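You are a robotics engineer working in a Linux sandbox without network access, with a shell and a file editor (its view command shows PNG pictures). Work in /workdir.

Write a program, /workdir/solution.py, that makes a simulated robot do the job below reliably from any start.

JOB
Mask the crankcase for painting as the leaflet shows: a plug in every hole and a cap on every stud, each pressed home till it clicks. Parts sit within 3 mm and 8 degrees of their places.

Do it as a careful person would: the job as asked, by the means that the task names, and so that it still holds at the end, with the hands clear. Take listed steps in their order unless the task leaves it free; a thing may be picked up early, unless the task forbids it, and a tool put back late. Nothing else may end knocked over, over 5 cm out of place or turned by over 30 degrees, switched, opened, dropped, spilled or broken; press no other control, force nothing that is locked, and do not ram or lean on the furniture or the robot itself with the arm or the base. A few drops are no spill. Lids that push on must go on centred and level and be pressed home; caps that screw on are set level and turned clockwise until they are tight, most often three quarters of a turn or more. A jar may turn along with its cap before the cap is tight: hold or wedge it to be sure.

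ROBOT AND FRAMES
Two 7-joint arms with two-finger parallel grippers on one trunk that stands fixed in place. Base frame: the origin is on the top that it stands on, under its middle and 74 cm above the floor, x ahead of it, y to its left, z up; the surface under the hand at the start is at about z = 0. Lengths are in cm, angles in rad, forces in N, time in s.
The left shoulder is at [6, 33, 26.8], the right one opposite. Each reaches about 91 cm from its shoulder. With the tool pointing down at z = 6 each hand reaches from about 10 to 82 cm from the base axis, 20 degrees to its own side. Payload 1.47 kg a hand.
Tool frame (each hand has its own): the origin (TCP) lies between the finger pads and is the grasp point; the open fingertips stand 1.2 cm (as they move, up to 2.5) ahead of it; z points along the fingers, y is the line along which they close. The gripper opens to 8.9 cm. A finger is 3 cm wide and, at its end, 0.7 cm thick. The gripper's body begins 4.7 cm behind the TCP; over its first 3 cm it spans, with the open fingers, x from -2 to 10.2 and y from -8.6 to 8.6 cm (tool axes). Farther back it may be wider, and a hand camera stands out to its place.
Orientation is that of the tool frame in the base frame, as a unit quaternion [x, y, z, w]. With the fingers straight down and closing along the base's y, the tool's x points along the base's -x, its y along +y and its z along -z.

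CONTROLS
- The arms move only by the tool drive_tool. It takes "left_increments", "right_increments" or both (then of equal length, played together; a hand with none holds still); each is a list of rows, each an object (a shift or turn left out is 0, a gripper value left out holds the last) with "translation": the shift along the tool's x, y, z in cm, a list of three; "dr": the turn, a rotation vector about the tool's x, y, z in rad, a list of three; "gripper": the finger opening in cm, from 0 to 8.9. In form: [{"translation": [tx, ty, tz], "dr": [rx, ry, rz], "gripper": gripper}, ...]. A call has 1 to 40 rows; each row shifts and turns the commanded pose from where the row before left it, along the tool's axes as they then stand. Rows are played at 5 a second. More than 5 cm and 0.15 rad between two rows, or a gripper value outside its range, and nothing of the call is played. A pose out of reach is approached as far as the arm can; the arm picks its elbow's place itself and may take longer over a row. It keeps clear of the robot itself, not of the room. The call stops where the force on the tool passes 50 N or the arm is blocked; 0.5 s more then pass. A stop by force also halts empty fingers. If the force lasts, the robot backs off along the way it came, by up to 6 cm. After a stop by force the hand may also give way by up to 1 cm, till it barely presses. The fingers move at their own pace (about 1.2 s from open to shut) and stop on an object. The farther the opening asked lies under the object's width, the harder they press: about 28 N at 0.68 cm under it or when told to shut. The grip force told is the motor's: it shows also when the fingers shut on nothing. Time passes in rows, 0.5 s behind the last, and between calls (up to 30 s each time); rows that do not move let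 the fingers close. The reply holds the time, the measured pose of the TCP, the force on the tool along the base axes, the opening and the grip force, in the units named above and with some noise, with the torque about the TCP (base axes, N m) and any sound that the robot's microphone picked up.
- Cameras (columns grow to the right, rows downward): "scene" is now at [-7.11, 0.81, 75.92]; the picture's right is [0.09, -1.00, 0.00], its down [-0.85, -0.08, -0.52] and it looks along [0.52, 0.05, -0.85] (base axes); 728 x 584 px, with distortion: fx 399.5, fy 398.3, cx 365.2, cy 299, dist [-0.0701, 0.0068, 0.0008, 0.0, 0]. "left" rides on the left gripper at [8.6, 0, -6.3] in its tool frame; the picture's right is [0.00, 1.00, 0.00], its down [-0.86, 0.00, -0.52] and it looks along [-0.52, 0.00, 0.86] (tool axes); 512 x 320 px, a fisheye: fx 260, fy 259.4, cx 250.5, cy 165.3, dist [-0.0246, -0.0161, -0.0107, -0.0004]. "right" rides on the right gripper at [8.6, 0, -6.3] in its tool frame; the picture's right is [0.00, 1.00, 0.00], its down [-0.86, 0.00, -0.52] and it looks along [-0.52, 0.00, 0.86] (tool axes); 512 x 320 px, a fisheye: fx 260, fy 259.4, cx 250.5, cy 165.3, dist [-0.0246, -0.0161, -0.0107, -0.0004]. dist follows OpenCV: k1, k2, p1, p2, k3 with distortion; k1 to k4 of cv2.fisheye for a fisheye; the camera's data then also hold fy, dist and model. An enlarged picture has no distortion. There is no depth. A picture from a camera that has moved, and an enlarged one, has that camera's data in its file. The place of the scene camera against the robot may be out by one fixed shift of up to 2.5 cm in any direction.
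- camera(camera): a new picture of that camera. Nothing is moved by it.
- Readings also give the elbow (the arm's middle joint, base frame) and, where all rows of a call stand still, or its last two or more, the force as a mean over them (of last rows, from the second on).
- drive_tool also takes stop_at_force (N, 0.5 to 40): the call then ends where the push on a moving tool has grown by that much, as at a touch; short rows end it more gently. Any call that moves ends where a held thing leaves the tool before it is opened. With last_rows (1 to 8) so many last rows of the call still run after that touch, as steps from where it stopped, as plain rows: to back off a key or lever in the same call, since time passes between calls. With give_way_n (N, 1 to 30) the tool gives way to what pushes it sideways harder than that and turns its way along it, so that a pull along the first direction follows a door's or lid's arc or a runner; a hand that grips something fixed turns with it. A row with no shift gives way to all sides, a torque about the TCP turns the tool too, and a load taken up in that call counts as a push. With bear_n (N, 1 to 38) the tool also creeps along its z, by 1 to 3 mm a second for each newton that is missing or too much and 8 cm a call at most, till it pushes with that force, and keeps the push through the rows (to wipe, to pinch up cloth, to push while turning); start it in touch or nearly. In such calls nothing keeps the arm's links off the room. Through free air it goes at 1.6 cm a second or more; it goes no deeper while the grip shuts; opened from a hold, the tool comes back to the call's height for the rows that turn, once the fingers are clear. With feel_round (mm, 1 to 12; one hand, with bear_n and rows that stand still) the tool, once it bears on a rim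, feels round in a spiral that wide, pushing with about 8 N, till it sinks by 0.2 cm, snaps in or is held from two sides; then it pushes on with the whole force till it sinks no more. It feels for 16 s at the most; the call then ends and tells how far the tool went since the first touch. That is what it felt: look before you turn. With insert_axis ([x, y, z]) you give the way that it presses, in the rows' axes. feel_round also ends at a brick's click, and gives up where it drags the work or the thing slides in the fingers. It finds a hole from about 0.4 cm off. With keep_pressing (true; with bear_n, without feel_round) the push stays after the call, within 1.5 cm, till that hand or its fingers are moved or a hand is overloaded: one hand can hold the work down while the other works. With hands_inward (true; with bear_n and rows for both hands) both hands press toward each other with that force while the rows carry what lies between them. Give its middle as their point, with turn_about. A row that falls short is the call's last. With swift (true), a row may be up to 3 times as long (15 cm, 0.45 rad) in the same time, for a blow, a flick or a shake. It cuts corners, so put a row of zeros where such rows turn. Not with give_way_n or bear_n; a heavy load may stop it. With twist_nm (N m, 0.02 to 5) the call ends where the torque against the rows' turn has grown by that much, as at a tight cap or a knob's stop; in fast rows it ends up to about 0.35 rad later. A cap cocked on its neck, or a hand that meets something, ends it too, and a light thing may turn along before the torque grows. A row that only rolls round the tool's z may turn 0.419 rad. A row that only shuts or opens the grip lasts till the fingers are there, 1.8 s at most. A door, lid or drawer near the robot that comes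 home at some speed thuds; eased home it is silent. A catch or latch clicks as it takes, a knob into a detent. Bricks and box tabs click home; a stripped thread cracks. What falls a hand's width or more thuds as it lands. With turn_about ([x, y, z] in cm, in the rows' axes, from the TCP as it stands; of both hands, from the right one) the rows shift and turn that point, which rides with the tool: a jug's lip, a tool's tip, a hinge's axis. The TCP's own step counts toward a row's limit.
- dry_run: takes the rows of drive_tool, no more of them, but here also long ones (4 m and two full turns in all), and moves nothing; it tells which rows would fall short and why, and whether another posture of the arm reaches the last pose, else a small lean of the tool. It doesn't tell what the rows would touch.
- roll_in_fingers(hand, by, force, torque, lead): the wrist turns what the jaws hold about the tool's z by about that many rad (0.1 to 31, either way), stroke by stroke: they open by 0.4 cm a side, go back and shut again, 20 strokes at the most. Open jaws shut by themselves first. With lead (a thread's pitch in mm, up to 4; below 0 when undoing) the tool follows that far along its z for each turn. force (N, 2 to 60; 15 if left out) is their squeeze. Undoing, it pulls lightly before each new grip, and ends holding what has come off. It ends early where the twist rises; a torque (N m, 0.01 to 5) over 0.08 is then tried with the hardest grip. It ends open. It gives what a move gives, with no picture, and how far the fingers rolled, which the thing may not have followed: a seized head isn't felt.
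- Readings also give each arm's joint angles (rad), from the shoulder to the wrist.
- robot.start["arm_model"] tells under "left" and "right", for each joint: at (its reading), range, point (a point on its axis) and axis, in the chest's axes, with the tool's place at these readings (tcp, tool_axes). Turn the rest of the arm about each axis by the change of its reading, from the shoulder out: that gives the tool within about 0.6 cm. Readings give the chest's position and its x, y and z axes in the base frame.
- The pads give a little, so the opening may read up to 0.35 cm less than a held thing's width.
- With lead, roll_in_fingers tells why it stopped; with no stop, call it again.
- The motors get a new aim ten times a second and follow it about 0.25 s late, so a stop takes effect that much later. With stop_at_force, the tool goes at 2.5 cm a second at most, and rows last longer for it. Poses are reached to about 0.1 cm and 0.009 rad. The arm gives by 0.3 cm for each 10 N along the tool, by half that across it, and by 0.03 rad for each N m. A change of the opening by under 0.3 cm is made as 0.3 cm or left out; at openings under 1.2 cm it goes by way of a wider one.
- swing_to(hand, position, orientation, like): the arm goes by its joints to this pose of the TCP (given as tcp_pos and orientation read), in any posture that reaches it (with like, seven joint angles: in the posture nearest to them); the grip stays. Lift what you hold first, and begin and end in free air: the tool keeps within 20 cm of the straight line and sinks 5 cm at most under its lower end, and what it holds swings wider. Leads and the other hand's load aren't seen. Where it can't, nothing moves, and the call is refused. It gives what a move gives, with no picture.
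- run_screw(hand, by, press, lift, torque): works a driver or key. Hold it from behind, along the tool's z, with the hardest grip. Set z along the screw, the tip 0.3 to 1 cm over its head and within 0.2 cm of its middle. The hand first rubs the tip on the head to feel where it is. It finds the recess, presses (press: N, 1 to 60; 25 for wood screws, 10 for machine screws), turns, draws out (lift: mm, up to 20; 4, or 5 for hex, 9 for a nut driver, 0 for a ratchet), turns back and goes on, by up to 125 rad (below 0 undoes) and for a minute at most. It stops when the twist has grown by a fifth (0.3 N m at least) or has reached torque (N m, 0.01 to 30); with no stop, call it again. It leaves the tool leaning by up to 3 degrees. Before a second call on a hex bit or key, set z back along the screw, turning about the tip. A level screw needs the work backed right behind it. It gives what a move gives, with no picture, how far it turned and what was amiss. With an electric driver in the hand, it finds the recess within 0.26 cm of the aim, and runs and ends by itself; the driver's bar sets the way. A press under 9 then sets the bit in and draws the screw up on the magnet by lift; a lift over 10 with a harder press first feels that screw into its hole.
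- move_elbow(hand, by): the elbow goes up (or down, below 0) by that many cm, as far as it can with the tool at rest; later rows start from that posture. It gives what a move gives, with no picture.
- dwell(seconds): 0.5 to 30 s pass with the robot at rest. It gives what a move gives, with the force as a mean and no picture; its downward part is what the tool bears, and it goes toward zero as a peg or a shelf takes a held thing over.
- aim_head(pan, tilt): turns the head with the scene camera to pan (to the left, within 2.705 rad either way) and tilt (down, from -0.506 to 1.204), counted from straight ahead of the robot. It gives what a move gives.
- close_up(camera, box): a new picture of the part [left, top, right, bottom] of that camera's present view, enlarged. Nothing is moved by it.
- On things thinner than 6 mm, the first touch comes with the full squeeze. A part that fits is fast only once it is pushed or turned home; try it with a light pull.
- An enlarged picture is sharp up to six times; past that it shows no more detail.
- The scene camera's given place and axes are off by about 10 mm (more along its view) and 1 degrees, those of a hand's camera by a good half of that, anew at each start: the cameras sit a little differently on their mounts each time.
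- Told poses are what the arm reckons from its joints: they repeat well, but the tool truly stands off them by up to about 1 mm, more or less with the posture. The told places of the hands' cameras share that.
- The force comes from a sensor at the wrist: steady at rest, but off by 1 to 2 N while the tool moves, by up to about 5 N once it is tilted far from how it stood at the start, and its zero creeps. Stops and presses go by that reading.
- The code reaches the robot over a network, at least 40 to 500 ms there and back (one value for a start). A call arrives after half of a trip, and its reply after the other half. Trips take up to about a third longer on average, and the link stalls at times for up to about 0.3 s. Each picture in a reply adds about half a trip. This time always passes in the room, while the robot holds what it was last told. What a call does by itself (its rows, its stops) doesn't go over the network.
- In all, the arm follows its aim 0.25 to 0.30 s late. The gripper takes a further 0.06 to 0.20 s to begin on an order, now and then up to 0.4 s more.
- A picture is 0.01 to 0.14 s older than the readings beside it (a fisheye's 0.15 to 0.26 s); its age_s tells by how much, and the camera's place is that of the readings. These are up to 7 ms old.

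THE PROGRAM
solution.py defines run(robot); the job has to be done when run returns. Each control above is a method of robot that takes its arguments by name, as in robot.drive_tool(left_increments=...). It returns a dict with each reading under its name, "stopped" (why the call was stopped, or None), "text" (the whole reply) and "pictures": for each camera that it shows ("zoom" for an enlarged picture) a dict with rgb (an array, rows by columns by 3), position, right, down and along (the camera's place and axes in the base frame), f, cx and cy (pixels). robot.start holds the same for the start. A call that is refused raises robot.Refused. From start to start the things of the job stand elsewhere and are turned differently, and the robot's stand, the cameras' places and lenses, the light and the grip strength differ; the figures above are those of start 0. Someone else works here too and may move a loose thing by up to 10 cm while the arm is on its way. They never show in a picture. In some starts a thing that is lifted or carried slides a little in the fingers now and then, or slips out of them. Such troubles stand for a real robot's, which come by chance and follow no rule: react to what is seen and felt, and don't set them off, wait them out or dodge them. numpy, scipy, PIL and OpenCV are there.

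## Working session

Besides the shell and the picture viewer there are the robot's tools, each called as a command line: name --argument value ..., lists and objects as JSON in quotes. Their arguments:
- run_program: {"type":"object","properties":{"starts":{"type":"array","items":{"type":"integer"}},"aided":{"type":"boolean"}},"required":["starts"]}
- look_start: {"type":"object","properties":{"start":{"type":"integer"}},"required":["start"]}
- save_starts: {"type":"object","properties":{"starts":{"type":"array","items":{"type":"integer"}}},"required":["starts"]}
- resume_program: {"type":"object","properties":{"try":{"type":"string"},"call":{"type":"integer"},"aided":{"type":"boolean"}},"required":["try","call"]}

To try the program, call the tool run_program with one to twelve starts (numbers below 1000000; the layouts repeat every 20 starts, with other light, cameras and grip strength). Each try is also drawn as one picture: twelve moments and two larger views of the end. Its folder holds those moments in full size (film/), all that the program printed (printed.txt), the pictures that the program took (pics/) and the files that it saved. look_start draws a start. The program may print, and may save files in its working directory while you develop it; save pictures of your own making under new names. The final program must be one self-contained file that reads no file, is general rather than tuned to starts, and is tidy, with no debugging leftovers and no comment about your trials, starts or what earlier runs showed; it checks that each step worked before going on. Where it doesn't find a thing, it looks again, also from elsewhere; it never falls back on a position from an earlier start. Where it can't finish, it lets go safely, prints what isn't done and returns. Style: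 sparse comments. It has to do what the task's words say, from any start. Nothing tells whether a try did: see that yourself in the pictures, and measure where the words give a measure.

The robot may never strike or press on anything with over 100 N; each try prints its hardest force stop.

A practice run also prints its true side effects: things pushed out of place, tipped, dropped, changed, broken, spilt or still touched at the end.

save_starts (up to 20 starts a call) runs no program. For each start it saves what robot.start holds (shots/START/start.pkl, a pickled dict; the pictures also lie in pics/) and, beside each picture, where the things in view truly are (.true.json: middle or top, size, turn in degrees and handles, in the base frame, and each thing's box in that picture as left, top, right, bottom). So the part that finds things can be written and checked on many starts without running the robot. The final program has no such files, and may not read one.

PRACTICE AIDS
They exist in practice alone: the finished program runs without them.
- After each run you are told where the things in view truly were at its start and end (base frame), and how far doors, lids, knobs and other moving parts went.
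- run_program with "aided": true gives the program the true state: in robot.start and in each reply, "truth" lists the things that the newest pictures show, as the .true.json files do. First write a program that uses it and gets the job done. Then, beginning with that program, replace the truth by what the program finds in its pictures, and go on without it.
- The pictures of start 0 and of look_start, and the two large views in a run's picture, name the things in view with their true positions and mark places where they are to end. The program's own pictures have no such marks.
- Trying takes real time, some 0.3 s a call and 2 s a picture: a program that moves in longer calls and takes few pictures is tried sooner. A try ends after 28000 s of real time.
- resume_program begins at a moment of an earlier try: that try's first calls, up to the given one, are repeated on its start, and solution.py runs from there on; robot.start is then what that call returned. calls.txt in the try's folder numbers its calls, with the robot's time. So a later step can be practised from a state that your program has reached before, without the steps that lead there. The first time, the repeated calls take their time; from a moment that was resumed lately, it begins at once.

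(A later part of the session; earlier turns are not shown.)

run_program --starts '[2,3,8,12,17,18]' --aided true

```text
start 2: the program ran to its end; ended at 891 s after 660 calls; force stops 0; side effects: none; picture: runs/016_start2/film.png
truly, at the start (base frame, cm): small plug middle [29.9, 30.8, 1.9], turned 155.0 degrees; small plug middle [43.9, 4.7, 1.9], turned 126.0 degrees; small plug middle [30.6, 27.5, 1.9], turned -148.0 degrees; small plug middle [44.0, 9.9, 1.9], turned -63.0 degrees; small plug middle [42.5, 26.5, 1.9], turned -170.0 degrees; small plug middle [45.4, -5.0, 1.9], turned -103.0 degrees; small plug middle [45.8, 34.1, 1.9], turned -35.0 degrees; small plug middle [26.2, 14.7, 1.9], turned -53.0 degrees; medium plug middle [26.6, 27.0, 2.6], turned 166.0 degrees; medium plug middle [37.7, 36.1, 1.1], turned -177.0 degrees; large plug middle [29.9, -20.5, 2.6], turned -19.0 degrees; large plug middle [45.3, -35.7, 2.6], turned 173.0 degrees; wide plug middle [37.6, -40.7, 1.4], turned -61.0 degrees; stud cap middle [34.4, -22.7, 1.9], turned 107.0 degrees; stud cap middle [37.4, -34.6, 1.9], turned 93.0 degrees; stud cap middle [46.5, -23.1, 1.9], turned -106.0 degrees
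truly, at the end (base frame, cm): small plug middle [39.0, -8.6, 5.2], turned 76.0 degrees; small plug middle [48.8, -5.7, 0.7], turned 163.0 degrees; small plug middle [29.6, -14.4, 5.2], turned -29.0 degrees; small plug middle [36.4, 10.3, 5.2], turned 103.0 degrees; small plug middle [40.2, 3.6, 5.2], turned 114.0 degrees; small plug middle [28.7, 10.3, 5.2], turned 26.0 degrees; small plug middle [35.5, -14.4, 5.2], turned -172.0 degrees; small plug middle [24.8, 3.6, 5.2], turned 63.0 degrees; medium plug middle [26.6, 27.0, 2.6], turned 166.0 degrees; medium plug middle [37.7, 36.1, 1.1], turned -177.0 degrees; large plug middle [29.9, -20.5, 2.6], turned -19.0 degrees; large plug middle [45.3, -35.7, 2.6], turned 173.0 degrees; wide plug middle [37.6, -40.7, 1.4], turned -61.0 degrees; stud cap middle [34.4, -22.7, 1.9], turned 107.0 degrees; stud cap middle [37.4, -34.6, 1.9], turned 93.0 degrees; stud cap middle [46.5, -23.1, 1.9], turned -106.0 degrees
small plug: there is no way to take it
small plug: there is no way to take it
small plug: there is no way to take it
small plug: there is no way to take it
small plug: there is no way to take it
small plug: there is no way to take it
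small plug: there is no way to take it
small plug: there is no way to take it
small plug: there is no way to take it
small plug: there is no way to take it
small plug: there is no way to take it
small plug: there is no way to take it
small plug: there is no way to take it
Stopped: there is no way to take it

start 3: the program ran to its end; ended at 1281 s after 895 calls; force stops 0; side effects: none; picture: runs/016_start3/film.png
truly, at the start (base frame, cm): small plug middle [26.9, 32.6, 1.9], turned -15.0 degrees; small plug middle [38.4, 15.0, 1.9], turned -38.0 degrees; small plug middle [47.2, 29.3, 1.9], turned 148.0 degrees; small plug middle [32.0, 18.5, 2.6], turned -90.0 degrees; small plug middle [42.8, 26.8, 1.9], turned -79.0 degrees; small plug middle [26.8, 15.4, 1.9], turned -53.0 degrees; small plug middle [39.0, 29.6, 1.9], turned 25.0 degrees; small plug middle [45.5, -8.5, 1.9], turned -75.0 degrees; medium plug middle [30.6, 30.4, 2.6], turned -70.0 degrees; medium plug middle [45.0, 33.3, 2.6], turned -121.0 degrees; large plug middle [30.8, -19.3, 2.6], turned -146.0 degrees; large plug middle [41.0, -26.3, 2.6], turned -85.0 degrees; wide plug middle [31.1, -39.7, 2.0], turned -15.0 degrees; stud cap middle [45.6, -12.2, 2.0], turned -142.0 degrees; stud cap middle [38.2, -31.1, 2.0], turned 39.0 degrees; stud cap middle [46.8, -3.7, 2.0], turned -132.0 degrees
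truly, at the end (base frame, cm): small plug middle [26.1, -8.6, 5.2], turned -30.0 degrees; small plug middle [29.6, -14.4, 5.2], turned -4.0 degrees; small plug middle [39.1, -8.6, 5.2], turned 79.0 degrees; small plug middle [40.3, 3.6, 5.2], turned -111.0 degrees; small plug middle [28.7, 10.2, 5.2], turned 3.0 degrees; small plug middle [36.4, 10.3, 5.2], turned 153.0 degrees; small plug middle [24.9, 3.6, 5.2], turned -86.0 degrees; small plug middle [35.5, -14.4, 5.2], turned -33.0 degrees; medium plug middle [28.8, -5.0, 5.3], turned -130.0 degrees; medium plug middle [35.2, -10.4, 5.3], turned 180.0 degrees; large plug middle [30.4, -10.2, 5.3], turned -131.0 degrees; large plug middle [34.8, -5.0, 5.3], turned -45.0 degrees; wide plug middle [32.6, 3.6, 5.3], turned 75.0 degrees; stud cap middle [29.0, 1.1, 6.1], turned 170.0 degrees; stud cap middle [36.2, 6.1, 6.1], turned 78.0 degrees; stud cap middle [28.9, 6.1, 6.1], turned 79.0 degrees
small plug: it has been moved

start 8: the program ran to its end; ended at 1333 s after 919 calls; force stops 0; side effects: none; picture: runs/016_start8/film.png
truly, at the start (base frame, cm): small plug middle [53.4, 17.1, 1.2], turned -7.0 degrees; small plug middle [36.9, 4.4, 1.9], turned 132.0 degrees; small plug middle [47.9, 19.6, 1.9], turned 17.0 degrees; small plug middle [37.0, 8.5, 2.6], turned -90.0 degrees; small plug middle [37.0, 12.6, 2.6], turned -180.0 degrees; small plug middle [43.3, 4.8, 1.9], turned -2.0 degrees; small plug middle [33.9, 23.7, 1.9], turned -25.0 degrees; small plug middle [48.7, 0.8, 1.9], turned -6.0 degrees; medium plug middle [49.8, 10.3, 2.6], turned -55.0 degrees; medium plug middle [38.0, 22.8, 2.6], turned -146.0 degrees; large plug middle [31.0, -29.1, 2.6], turned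 140.0 degrees; large plug middle [40.9, -37.7, 2.6], turned 163.0 degrees; wide plug middle [31.3, -42.8, 2.6], turned -82.0 degrees; stud cap middle [50.4, -29.2, 1.9], turned 32.0 degrees; stud cap middle [35.9, -50.6, 0.7], turned -88.0 degrees; stud cap middle [51.9, 1.1, 1.9], turned -2.0 degrees
truly, at the end (base frame, cm): small plug middle [30.3, -6.5, 5.2], turned -17.0 degrees; small plug middle [42.0, 0.0, 5.2], turned 175.0 degrees; small plug middle [31.3, -18.7, 5.2], turned 139.0 degrees; small plug middle [45.7, -6.8, 5.2], turned -113.0 degrees; small plug middle [44.3, -18.9, 5.2], turned 134.0 degrees; small plug middle [40.7, -24.7, 5.2], turned -71.0 degrees; small plug middle [34.8, -24.5, 5.2], turned 63.0 degrees; small plug middle [34.3, 0.1, 5.2], turned 24.0 degrees; medium plug middle [40.4, -20.7, 5.3], turned -87.0 degrees; medium plug middle [34.1, -15.1, 5.3], turned 167.0 degrees; large plug middle [35.6, -20.4, 5.3], turned 159.0 degrees; large plug middle [40.1, -15.3, 5.3], turned -168.0 degrees; wide plug middle [38.0, -6.6, 5.3], turned -24.0 degrees; stud cap middle [41.7, -4.2, 6.1], turned 53.0 degrees; stud cap middle [41.6, -9.2, 6.1], turned 130.0 degrees; stud cap middle [34.5, -4.0, 6.1], turned 94.0 degrees
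wide plug: it has been moved
wide plug: it has been moved
wide plug: it has been moved
wide plug: it has been moved
wide plug: it has been moved
wide plug: it is not where it seemed to be
wide plug: it is not where it seemed to be

start 12: the program ran to its end; ended at 1007 s after 627 calls; force stops 0; side effects: none; picture: runs/016_start12/film.png
truly, at the start (base frame, cm): small plug middle [28.4, 30.8, 1.9], turned 33.0 degrees; small plug middle [31.8, 19.7, 1.9], turned 43.0 degrees; small plug middle [32.0, 27.5, 2.6], turned -90.0 degrees; small plug middle [36.1, 19.2, 1.9], turned -19.0 degrees; small plug middle [30.6, 40.1, 1.3], turned 118.0 degrees; small plug middle [44.0, 19.0, 1.9], turned -106.0 degrees; small plug middle [46.5, 26.1, 1.9], turned 86.0 degrees; small plug middle [43.1, 22.9, 1.9], turned -99.0 degrees; medium plug middle [44.3, 33.6, 2.6], turned 115.0 degrees; medium plug middle [34.1, 35.5, 2.6], turned 109.0 degrees; large plug middle [31.4, -15.7, 2.6], turned 5.0 degrees; large plug middle [28.4, -35.7, 1.4], turned 128.0 degrees; wide plug middle [37.0, -23.4, 2.6], turned 71.0 degrees; stud cap middle [43.2, -18.7, 2.0], turned -145.0 degrees; stud cap middle [26.3, -24.0, 2.0], turned -127.0 degrees; stud cap middle [45.9, 11.4, 2.0], turned -92.0 degrees
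truly, at the end (base frame, cm): small plug middle [28.4, 30.9, 1.9], turned 57.0 degrees; small plug middle [24.8, 8.6, 5.2], turned 63.0 degrees; small plug middle [40.2, 8.6, 5.2], turned -112.0 degrees; small plug middle [29.6, -9.4, 5.2], turned -27.0 degrees; small plug middle [30.6, 40.1, 1.3], turned 118.0 degrees; small plug middle [36.4, 15.3, 5.2], turned 32.0 degrees; small plug middle [28.7, 15.3, 5.2], turned 27.0 degrees; small plug middle [35.5, -9.4, 5.2], turned 3.0 degrees; medium plug middle [44.3, 33.6, 2.6], turned 115.0 degrees; medium plug middle [34.1, 35.5, 2.6], turned 109.0 degrees; large plug middle [31.4, -15.7, 2.6], turned 5.0 degrees; large plug middle [28.4, -35.7, 1.4], turned 128.0 degrees; wide plug middle [37.0, -23.4, 2.6], turned 71.0 degrees; stud cap middle [43.1, -18.5, 1.9], turned 129.0 degrees; stud cap middle [26.2, -23.9, 1.9], turned 146.0 degrees; stud cap middle [45.7, 11.4, 1.9], turned -164.0 degrees
small plug: it has been moved
small plug: there is no way to take it
small plug: there is no way to take it
small plug: it has been moved
small plug: there is no way to take it
small plug: there is no way to take it
small plug: there is no way to take it
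small plug: there is no way to take it
small plug: there is no way to take it
small plug: there is no way to take it
small plug: there is no way to take it
small plug: there is no way to take it
small plug: there is no way to take it
small plug: there is no way to take it
small plug: there is no way to take it
small plug: there is no way to take it
small plug: there is no way to take it
small plug: there is no way to take it
Stopped: there is no way to take it

start 17: the program ran to its end; ended at 1366 s after 914 calls; force stops 0; side effects: none; picture: runs/016_start17/film.png
truly, at the start (base frame, cm): small plug middle [39.2, 26.0, 1.9], turned -73.0 degrees; small plug middle [38.1, 15.2, 1.9], turned -153.0 degrees; small plug middle [28.3, 27.3, 1.9], turned -112.0 degrees; small plug middle [46.7, -7.1, 1.9], turned -111.0 degrees; small plug middle [28.6, 32.4, 1.9], turned 66.0 degrees; small plug middle [46.1, 1.7, 1.9], turned -42.0 degrees; small plug middle [32.6, 32.6, 1.9], turned -115.0 degrees; small plug middle [45.8, 15.3, 1.9], turned -69.0 degrees; medium plug middle [50.1, 24.4, 1.1], turned 68.0 degrees; medium plug middle [39.3, 33.2, 2.6], turned 79.0 degrees; large plug middle [41.2, -21.6, 2.6], turned 121.0 degrees; large plug middle [33.3, -33.9, 2.6], turned -122.0 degrees; wide plug middle [44.3, -39.7, 2.0], turned -172.0 degrees; stud cap middle [46.0, -14.8, 2.0], turned -119.0 degrees; stud cap middle [39.6, -34.5, 2.0], turned -129.0 degrees; stud cap middle [46.5, -23.3, 2.0], turned -177.0 degrees
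truly, at the end (base frame, cm): small plug middle [40.2, 3.6, 5.2], turned 112.0 degrees; small plug middle [35.5, -14.4, 5.2], turned -46.0 degrees; small plug middle [29.6, -14.4, 5.2], turned -113.0 degrees; small plug middle [36.4, 10.3, 5.2], turned 78.0 degrees; small plug middle [26.1, -8.6, 5.2], turned -25.0 degrees; small plug middle [24.8, 3.6, 5.2], turned 85.0 degrees; small plug middle [39.1, -8.6, 5.2], turned -30.0 degrees; small plug middle [28.7, 10.3, 5.2], turned 4.0 degrees; medium plug middle [35.2, -10.4, 5.3], turned -86.0 degrees; medium plug middle [28.8, -5.0, 5.3], turned 19.0 degrees; large plug middle [34.8, -5.0, 5.3], turned 151.0 degrees; large plug middle [30.4, -10.2, 5.3], turned -62.0 degrees; wide plug middle [32.5, 3.6, 5.3], turned -79.0 degrees; stud cap middle [28.9, 1.1, 6.1], turned 151.0 degrees; stud cap middle [36.2, 1.1, 6.1], turned -36.0 degrees; stud cap middle [28.9, 6.2, 6.1], turned -13.0 degrees
small plug: the fingers did not get it

start 18: the program ran to its end; ended at 1213 s after 824 calls; force stops 0; side effects: none; picture: runs/016_start18/film.png
truly, at the start (base frame, cm): small plug middle [26.5, 31.3, 1.9], turned -148.0 degrees; small plug middle [42.1, 14.5, 1.9], turned 174.0 degrees; small plug middle [31.5, 33.7, 1.9], turned 12.0 degrees; small plug middle [32.0, 18.5, 2.6], turned -90.0 degrees; small plug middle [36.3, 34.9, 1.2], turned 102.0 degrees; small plug middle [43.2, 1.3, 1.9], turned -4.0 degrees; small plug middle [28.0, 27.0, 1.9], turned 164.0 degrees; small plug middle [45.8, 7.3, 1.9], turned -70.0 degrees; medium plug middle [45.9, 21.8, 2.6], turned -157.0 degrees; medium plug middle [43.4, 27.6, 2.6], turned -19.0 degrees; large plug middle [36.2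, -18.8, 2.6], turned 103.0 degrees; large plug middle [30.8, -37.0, 2.6], turned -80.0 degrees; wide plug middle [30.0, -27.9, 2.6], turned 89.0 degrees; stud cap middle [43.5, -10.1, 2.0], turned 123.0 degrees; stud cap middle [43.1, -39.0, 1.4], turned -90.0 degrees; stud cap middle [46.8, -11.8, 2.0], turned -85.0 degrees
truly, at the end (base frame, cm): small plug middle [39.1, -8.6, 5.2], turned -95.0 degrees; small plug middle [36.4, 10.3, 5.2], turned 102.0 degrees; small plug middle [24.9, 3.6, 5.2], turned 64.0 degrees; small plug middle [40.3, 3.6, 5.2], turned -103.0 degrees; small plug middle [26.1, -8.6, 5.2], turned -27.0 degrees; small plug middle [35.5, -14.4, 5.2], turned 1.0 degrees; small plug middle [28.7, 10.3, 5.2], turned 24.0 degrees; small plug middle [29.6, -14.4, 5.2], turned -3.0 degrees; medium plug middle [28.8, -5.0, 5.3], turned 159.0 degrees; medium plug middle [35.2, -10.4, 5.3], turned -79.0 degrees; large plug middle [34.8, -5.0, 5.3], turned 118.0 degrees; large plug middle [30.4, -10.2, 5.3], turned -35.0 degrees; wide plug middle [32.6, 3.6, 5.3], turned 134.0 degrees; stud cap middle [29.0, 6.1, 6.1], turned 94.0 degrees; stud cap middle [29.0, 1.1, 6.1], turned -56.0 degrees; stud cap middle [36.2, 6.1, 6.1], turned 13.0 degrees
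small plug: it has been moved
wide plug: it has been moved
```

```bash
cd /workdir/runs; tail -qn1 016*/log.txt
```

```text
[627 537] END
[914 764] END
[824 705] END
[660 512] END
[895 709] END
[919 780] END
```

```bash
cd /workdir; ls; ls src runs; wc -l src/*.py; cat src/dev.sh 2>/dev/null || cat dev.sh
```

```text
__pycache__
pics
runs
shots
solution.py
src
start0
w
runs:
002_start1
003_start1
004_start1
005_start1
006_start9
007_start3
008_start15
009_start15
010_start15
011_start15
012_start18
012_start6
013_start0
014_start0
015_start0
015_start6
016_start12
016_start17
016_start18
016_start2
016_start3
016_start8

src:
a_geom.py
b_arm.py
c_motion.py
d_things.py
dev.sh
e_vision.py
f_grasp.py
g_station.py
h_cell.py
i_job.py
mk.sh
x1.py
x2.py
x3.py
x_base.py
x_debug.py
  102 src/a_geom.py
  104 src/b_arm.py
  178 src/c_motion.py
   89 src/d_things.py
  255 src/e_vision.py
  125 src/f_grasp.py
   40 src/g_station.py
  238 src/h_cell.py
  213 src/i_job.py
   21 src/x1.py
   10 src/x2.py
   38 src/x3.py
   26 src/x_base.py
   97 src/x_debug.py
 1536 total
#!/bin/bash
cd /workdir/src; cat a_geom.py b_arm.py c_motion.py d_things.py e_vision.py f_grasp.py g_station.py h_cell.py i_job.py > ../w/final.py
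cat ../w/final.py x_debug.py > ../solution.py; python3 -m py_compile ../solution.py
```

```bash
cd /workdir/src; cat a_geom.py b_arm.py c_motion.py
```

```text
"""Masks a crankcase: plugs in its holes and caps on its studs, in the leaflet's order."""
import cv2
import numpy as np
from scipy.ndimage import gaussian_filter, map_coordinates
from scipy.optimize import least_squares
from scipy.spatial.transform import Rotation

# Lengths are in cm, poses are 4x4 matrices in the base frame.
X, Y, Z = np.eye(3)
BOARD_TOP = 1.2
BOSS_TOP = 4.8


class Trouble(Exception):
    """A step did not work; the job may go on with another try."""


def unit(v):
    v = np.asarray(v, float)
    return v / np.maximum(np.linalg.norm(v, axis=-1, keepdims=True), 1e-9)


def pose(position=(0, 0, 0), turn=(0, 0, 0)):
    T = np.eye(4)
    T[:3, :3] = Rotation.from_rotvec(turn).as_matrix()
    T[:3, 3] = position
    return T


def frame(position, z, x):
    z = unit(z)
    y = unit(np.cross(z, x))
    T = np.eye(4)
    T[:3] = np.column_stack([np.cross(y, z), y, z, position])
    return T


def apply(T, points):
    return points @ np.swapaxes(T[..., :3, :3], -1, -2) + (T[:3, 3] if T.ndim == 2 else T[..., None, :3, 3])


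def inverse(T):
    return np.linalg.inv(T)


def raised(T, height):
    return pose(Z * height) @ T


def rotvec(T):
    return Rotation.from_matrix(T[..., :3, :3]).as_rotvec()


def angle_between(a, b):
    return np.arccos(np.clip((unit(a) * unit(b)).sum(-1), -1, 1))


def heading(angle):
    return np.array([np.cos(angle), np.sin(angle), 0.0])


def grid(*axes):
    return np.stack(np.meshgrid(*axes, indexing='ij'), -1).reshape(-1, len(axes))


def beyond(a, b):
    """Distance from a region, given the signed distances from two bounds that cross."""
    return np.hypot(np.maximum(a, 0), np.maximum(b, 0)) + np.minimum(np.maximum(a, b), 0)


class Solid:
    """A prism from z0 to z1 in the frame T; plan gives the signed distance from its cross-section."""

    def __init__(self, T, plan, z0, z1):
        self.T, self.plan, self.z0, self.z1 = T, plan, z0, z1

    def distance(self, points):
        x, y, z = np.moveaxis((points - self.T[:3, 3]) @ self.T[:3, :3], -1, 0)
        return beyond(self.plan(x, y), np.maximum(self.z0 - z, z - self.z1))


def box(T, low, high):
    return Solid(T, lambda x, y: beyond(np.maximum(low[0] - x, x - high[0]), np.maximum(low[1] - y, y - high[1])),
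                 low[2], high[2])


def cylinder(T, radius, z0, z1, bore=-1e3):
    return Solid(T, lambda x, y: np.maximum(np.hypot(x, y) - radius, bore - np.hypot(x, y)), z0, z1)


def clearance(solids, centres, radii, limit=3.0):
    """The least gap between the solids and each set of balls; centres is (sets, balls, 3)."""
    middles = (centres.max(0) + centres.min(0)) / 2
    reach = np.linalg.norm(centres.max(0) - middles, axis=1) + radii + limit
    gaps = np.full(len(centres), limit)
    for solid in solids:
        near = solid.distance(middles) < reach
        if near.any():
            gaps = np.minimum(gaps, (solid.distance(centres[:, near]) - radii[near]).min(1))
    return gaps


# The right arm as balls (link, x, y, z, radius) about its shoulder, all joints at zero; the left is its mirror image.
ARM_BALLS = np.array([
    (0, 0, 0, -22, 7), (0, 0, 0, -14, 6), (1, 0, 0, -7, 5.5), (1, 0, 0, 0, 5.8), (2, 0, 7.5, 0, 5.7),
    (2, 0, 7.5, 6, 5.5), (2, 0, 7.5, 11.5, 5.7), (2, 0, 0, 11.5, 5.5), (2, 0, 0, 17, 5.2), (3, 0, 1, 23, 5),
    (3, 2.5, 2.5, 27, 5), (3, 5.25, 2.5, 29.3, 5.5), (3, 5.25, -2.5, 29.3, 5.2), (4, 5.25, -6.7, 29.3, 5.7),
    (4, 1.5, -6.5, 34, 5.4), (4, -2.5, -6.5, 39, 5.4), (4, -2.5, 0.5, 38.5, 5.4), (4, -2.5, 0, 44, 5.2),
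    (4, -2.5, -3.5, 45, 5), (5, -2.5, 0, 50, 5), (5, -2.5, -4.5, 54.5, 3.8), (5, -2.5, -6.5, 59, 3.6),
    (5, -2.5, -5, 63.55, 4.8), (6, -2.5, 1.5, 63.55, 5.2), (6, -10.1, 0.5, 63, 5.4), (6, -10.1, 0, 69.5, 4.6)])
# The gripper's body, camera and fittings as balls (x, y, z, radius) in the tool frame.
BODY_BALLS = np.array(
    [(x, y, -5.8, 1.25) for x in (-1.3, 1.3) for y in (-4.1, -1.4, 1.4, 4.1)]
    + [(0, y, z, r) for y in (-2.2, 2.2) for z, r in ((-8.3, 3.4), (-12.3, 3.9))]
    + [(9, 0, -8.2, 2.6), (6, 0, -10.5, 1.3), (-4.2, 0, -9.6, 2), (-4.2, 0, -11.2, 2), (0, -5.5, -16.5, 1.5)])
PAD = 1.5


def fingertip(width):
    return np.sqrt(30.25 - (width / 2 - 0.9) ** 2) - 2.99


def hand_balls(width, fine=False):
    """The hand at this opening as (x, y, z, radius); fine gives the fingers as points of their surface."""
    tip, y = fingertip(width), width / 2
    corner = np.array([0, np.interp(width, (0, 3.2, 8.9), (4.7, 6, 8)),
                       np.interp(width, (0, 3.2, 8.9), (-4, -4.8, -7)), 1.25])
    joint = np.array([0, y + 1.1, tip - 4.6, 1.15])
    side = [joint + (corner - joint) * s for s in (0, 0.33, 0.67, 1)] + [(corner + (0, 4, -9, 1.25)) / 2]
    if fine:
        xs = np.linspace(-1.55, 1.55, 9)
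        side += [*grid(xs, (y, y + 0.35, y + 0.7), [tip], [0]),
                 *grid(xs[::2], (y, y + 0.7), tip - np.array([0.4, 0.8, 1.3, 1.9, 2.6, 3.4, 4.2]), [0]),
                 *grid((-0.85, 0, 0.85), [y + 1.35], tip - np.array([0.9, 1.6, 2.4, 3.2]), [0])]
    else:
        side += [*grid((-0.8, 0.8), [y + 0.5], tip - np.array([0.7, 2, 3.3]), [1.1])]
    return np.vstack([side, np.array(side) * (1, -1, 1, 1), BODY_BALLS])


class Arm:
    """Kinematics and body of one arm; joint angles come as rows, many postures at once."""

    def __init__(self, start, side):
        model, axes = start['arm_model'][side], np.array(start['chest axes'])
        self.side, self.sign = side, 1 if side == 'right' else -1
        self.at, self.limits = np.array(model['at']), np.array(model['range']) + (0.12, -0.12)
        self.points = np.array(model['point']) @ axes + start['chest position']
        self.axes = unit(np.array(model['axis']) @ axes)
        tool_axes = np.array(model['tool_axes']) @ axes
        self.tool_at = frame(np.array(model['tcp']) @ axes + start['chest position'], tool_axes[2], tool_axes[0])
        self.twists = np.zeros((7, 4, 4))
        self.twists[:, :3, :3] = np.cross(np.eye(3), self.axes[:, None])
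        self.twists[:, :3, 3] = np.cross(self.points, self.axes)
        self.link = ARM_BALLS[:, 0].astype(int)
        upright = np.c_[ARM_BALLS[:, 1:4] * (1, self.sign, 1) + self.points[0], np.ones(len(self.link))]
        self.centres = inverse(self.links(np.zeros((1, 7)))[0, self.link]) @ upright[..., None]

    def links(self, q):
        angle = (q - self.at)[..., None, None]
        steps = np.eye(4) + np.sin(angle) * self.twists + (1 - np.cos(angle)) * (self.twists @ self.twists)
        chain = [np.broadcast_to(np.eye(4), (len(q), 4, 4))]
        for i in range(7):
            chain.append(chain[-1] @ steps[:, i])
        return np.stack(chain, 1)

    def tool(self, q):
        return self.links(q)[:, 7] @ self.tool_at

    def balls(self, q, hand):
        links = self.links(q)
        arm = (links[:, self.link] @ self.centres)[..., :3, 0]
        centres = np.concatenate([arm, apply(links[:, 7] @ self.tool_at, hand[:, :3])], 1)
        return centres, np.r_[ARM_BALLS[:, 4], hand[:, 3]]

    def solve(self, targets, q, steps=25):
        """Postures for the targets from the guesses q, the third joint kept; also which of them are valid."""
        q = np.array(q, float)
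        for _ in range(steps):
            links = self.links(q)
            tools = links[:, 7] @ self.tool_at
            error = np.c_[(targets[:, :3, 3] - tools[:, :3, 3]) / 30, rotvec(targets @ inverse(tools))]
            if np.abs(error).max() < 1e-5:
                break
            axes = (links[:, :7, :3, :3] @ self.axes[..., None])[..., 0]
            pivots = (links[:, :7, :3, :3] @ self.points[..., None])[..., 0] + links[:, :7, :3, 3]
            J = np.concatenate([np.cross(axes, tools[:, None, :3, 3] - pivots) / 30, axes], 2)
            J[:, 2] = 0
            change = (J @ np.linalg.solve(J.transpose(0, 2, 1) @ J + 1e-3 * np.eye(6), error[..., None]))[..., 0]
            q += change * np.minimum(1, 0.6 / np.maximum(np.abs(change).max(1, keepdims=True), 1e-9))
        q = (q + np.pi) % (2 * np.pi) - np.pi
        inside = ((q > self.limits[:, 0]) & (q < self.limits[:, 1])).all(1)
        return q, inside & (np.abs(error).max(1) < 1e-3) & (q[:, 3] > 0.6) & (q[:, 3] < 2.95) & (q[:, 5] > 0.2)

    def postures(self, targets):
        """Valid postures for the targets, with the index of the target of each."""
        rows = grid(np.arange(len(targets)), (-1.2, -0.7, -0.25, 0.25, 0.7), (-1.6, 0, 1.6))
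        index = rows[:, 0].astype(int)
        away = targets[index, :3, 3] - 20 * targets[index, :3, 2] - self.points[0]
        q = np.tile([0, -0.1, 0, 1.8, 0, 1.2, 0], (len(rows), 1))
        q[:, 0] = self.sign * np.arctan2(away[:, 1], away[:, 0]) - rows[:, 1]
        q[:, 2], q[:, 4] = rows[:, 1], rows[:, 2]
        q, valid = self.solve(targets[index], q)
        _, first = np.unique(np.c_[index, q.round(1)][valid], axis=0, return_index=True)
        return q[valid][first], index[valid][first]


class Hand(Arm):
    """One arm with its planning and its moves."""

    def __init__(self, job, side):
        super().__init__(job.robot.start, side)
        self.job, self.robot = job, job.robot
        self.rng = np.random.default_rng(1)
        self.aim = self.pose
        self.held, self.load = None, np.zeros((0, 4))
        self.lens = self.robot.camera(camera=side)['pictures'][side]
        self.seat = inverse(self.pose) @ frame(self.lens['position'], self.lens['along'], self.lens['right'])
        self.mount, self.case = np.eye(4), None

    def reading(self, name):
        return np.array(self.job.state[f'{self.side}_{name}'])

    @property
    def q(self):
        return self.reading('joint angles')

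    @property
    def width(self):
        return float(np.clip(self.reading('grip_width'), 0, 8.9))

    @property
    def pose(self):
        return pose(self.reading('tcp_pos'), Rotation.from_quat(self.reading('orientation')).as_rotvec())

    def hold(self, part):
        """Notes the part in the fingers, with its pose in the tool frame, or None."""
        self.held = part
        self.load = np.array([(*part.middle, np.hypot(part.kind.radius, 1))] if part else np.zeros((0, 4)))

    def shape(self):
        return np.vstack([hand_balls(self.width), self.load])

    def room(self, q, hand=None, solids=None):
        """The least gap of each posture to the room, the other arm and itself."""
        centres, radii = self.balls(q, self.shape() if hand is None else hand)
        link = np.r_[self.link, np.full(len(radii) - len(self.link), 7)]
        other = self.job.other(self)
        others, other_radii = other.balls(other.q[None], other.shape())
        solids = self.job.solids() if solids is None else solids
        gaps = [clearance(solids, centres[:, link > 1], radii[link > 1])]
        for a, b, rb in ((link > 1, others, other_radii + 2), (link > 4, centres[:, link < 3], radii[link < 3]),
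                         (link == 7, centres[:, link == 4], radii[link == 4])):
            squares = ((centres[:, a] ** 2).sum(2)[:, :, None] + (b ** 2).sum(2)[:, None]
                       - 2 * centres[:, a] @ b.transpose(0, 2, 1))
            gaps.append((np.sqrt(np.maximum(squares, 0)) - radii[a, None] - rb).min((1, 2)))
        return np.minimum.reduce(gaps)

    def strain(self, q, travel=0.12):
        """How awkward each posture is."""
        edge = np.minimum(q - self.limits[:, 0], self.limits[:, 1] - q).min(1)
        return (3 * np.maximum(0.35 - edge, 0) + 4 * np.maximum(0.5 - q[:, 5], 0) + 0.3 * np.abs(q[:, 2])
                + 2 * np.maximum(1 - q[:, 3], 0) + 0.15 * np.abs(q[:, 4]) + travel * np.abs(q - self.q).sum(1))

    def route(self, goal, direct=True):
        """Postures that lead to the goal through free air, or None."""
        start, solids = self.q, self.job.solids()
        ends = self.room(np.array([start, goal]), solids=solids)

        def advance(a, b):
            """The posture up to which the way from a to b is free."""
            q = np.linspace(a, b, int(np.abs(a - b).max() / 0.04) + 3)
            need = np.minimum.reduce([np.full(len(q), 2.0), ends[0] - 0.15 + 4 * np.abs(q - start).max(1),
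                                      ends[1] - 0.15 + 4 * np.abs(q - goal).max(1)])
            for first in range(0, len(q), 20):
                blocked = np.flatnonzero(self.room(q[first:first + 20], solids=solids) < need[first:first + 20])
                if len(blocked):
                    return q[max(first + blocked[0] - 3, 0)]
            return b

        def nearest(tree, q):
            return min(tree, key=lambda path: np.abs(path[-1] - q).sum())

        if direct and advance(start, goal) is goal:
            return [goal]
        trees = [[[start]], [[goal]]]
        for n in range(500):
            near, far = trees[n % 2], trees[1 - n % 2]
            share = self.rng.uniform(0, 1, 7 if n % 4 > 1 else 1)
            via = np.clip(start + (goal - start) * share + self.rng.normal(0, 0.12 + n / 600, 7), *self.limits.T)
            via[5] = max(via[5], 0.4)
            path = nearest(near, via)
            via = advance(path[-1], via)
            if np.abs(via - path[-1]).max() < 0.1:
                continue
            near.append(path + [via])
            back = nearest(far, via)
            if advance(back[-1], via) is via:
                whole = (near[-1] + back[::-1])[::-1 if n % 2 else 1]
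                short = [0] if direct else [0, 1]
                while short[-1] < len(whole) - 1:
                    short.append(next(i for i in range(len(whole) - 1, short[-1], -1)
                                      if i == short[-1] + 1 or advance(whole[short[-1]], whole[i]) is whole[i]))
                return [whole[i] for i in short[1:]]
        return None

    def travel(self, goal, path=None):
        for attempt in range(5):
            path = path or self.route(goal, attempt < 2)
            if path is None:
                raise Trouble('no free way')
            if all(self.swing(q) for q in path):
                return
            path = None
        raise Trouble('the arm does not follow its way')

    def swing(self, goal):
        """Goes straight by the joints, in short stages; tells whether the arm kept to them."""
        start = self.q
        stages = int(np.ceil((np.abs(goal - start) / (0.6, 0.5, 0.6, 0.6, 0.9, 0.8, 1.6)).max() + 1e-6))
        for q in np.linspace(start, goal, stages + 1)[1:]:
            target = self.tool(q[None])[0]
            try:
                self.job.note(self.robot.swing_to(hand=self.side, position=target[:3, 3].tolist(), like=q.tolist(),
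                                                  orientation=Rotation.from_matrix(target[:3, :3]).as_quat().tolist()))
            except self.robot.Refused:
                return False
            self.aim = target
            if self.job.state['stopped']:
                self.aim = self.pose
                raise Trouble(self.job.state['stopped'])
            planned, real = self.balls(np.array([q, self.q]), self.load[:0])[0][:, self.link > 2]
            if np.abs(planned - real).max() > 3:
                return False
        return True

    def reach(self, targets, costs=0.0, margin=1.5):
        """Goes to the best of these poses; gives its index."""
        targets = np.array(targets)
        q, index = self.postures(targets)
        if len(q):
            gaps = self.room(q)
            cost = self.strain(q) + (np.zeros(len(targets)) + costs)[index] + 0.5 * (3 - gaps)
            for i in [i for i in np.argsort(cost) if gaps[i] > margin][:4]:
                path = self.route(q[i])
                if path:
                    self.travel(q[i], path)
                    return index[i]
        raise Trouble('out of reach')

    def drive(self, rows, **options):
        self.job.note(self.robot.drive_tool(**{f'{self.side}_increments': rows}, **options))
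        if self.job.state['stopped'] or 'bear_n' in options:
            self.aim = self.pose
        return self.job.state

    def line(self, target, step=1.5, slow=0.0, **options):
        """Moves the tool straight to the target, the last slow cm gently; gives why it stopped, if it did."""
        change = inverse(self.aim) @ target
        shift, turn = change[:3, 3], rotvec(change)
        length = np.linalg.norm(shift)
        share = max(1 - slow / max(length, 1e-6), 0) if slow else 1
        fast = int(np.ceil(share * max(length / step, np.linalg.norm(turn) / 0.1, 1e-6)))
        gentle = int(np.ceil((1 - share) * max(length, np.linalg.norm(turn) * 2) / 0.1))
        marks = np.r_[np.linspace(0, share, min(fast, 12) + 1), np.linspace(share, 1, min(gentle, 28) + 1)[1:]]
        rows = [{'translation': (shift @ pose(turn=turn * a)[:3, :3] * (b - a)).tolist(), 'dr': (turn * (b - a)).tolist()}
                for a, b in zip(marks, marks[1:])]
        self.aim = target.copy()
        return self.drive(rows, **options)['stopped']

    def grip(self, opening):
        self.drive([{'gripper': float(np.clip(opening, 0, 8.9))}, {}])

    def look(self, point, size):
        """A view by the hand's camera of about that many cm round the point."""
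        self.job.note(self.robot.dwell(seconds=0.5))
        return close_up(self.robot, self.side, self.lens, self.pose @ self.seat, self.mount, point, size)

    def sighting(self, point, distance, yaw, ahead=0.3, aside=0.0, lean=0.0):
        """The pose from which the camera sees the point at these angles from the tool's z."""
        T = frame(point, -Z, heading(yaw)) @ pose(turn=Y * lean)
        ray = unit([-np.tan(ahead), np.tan(aside), 1])
        return T @ pose(-distance * ray - self.seat[:3, 3])
```

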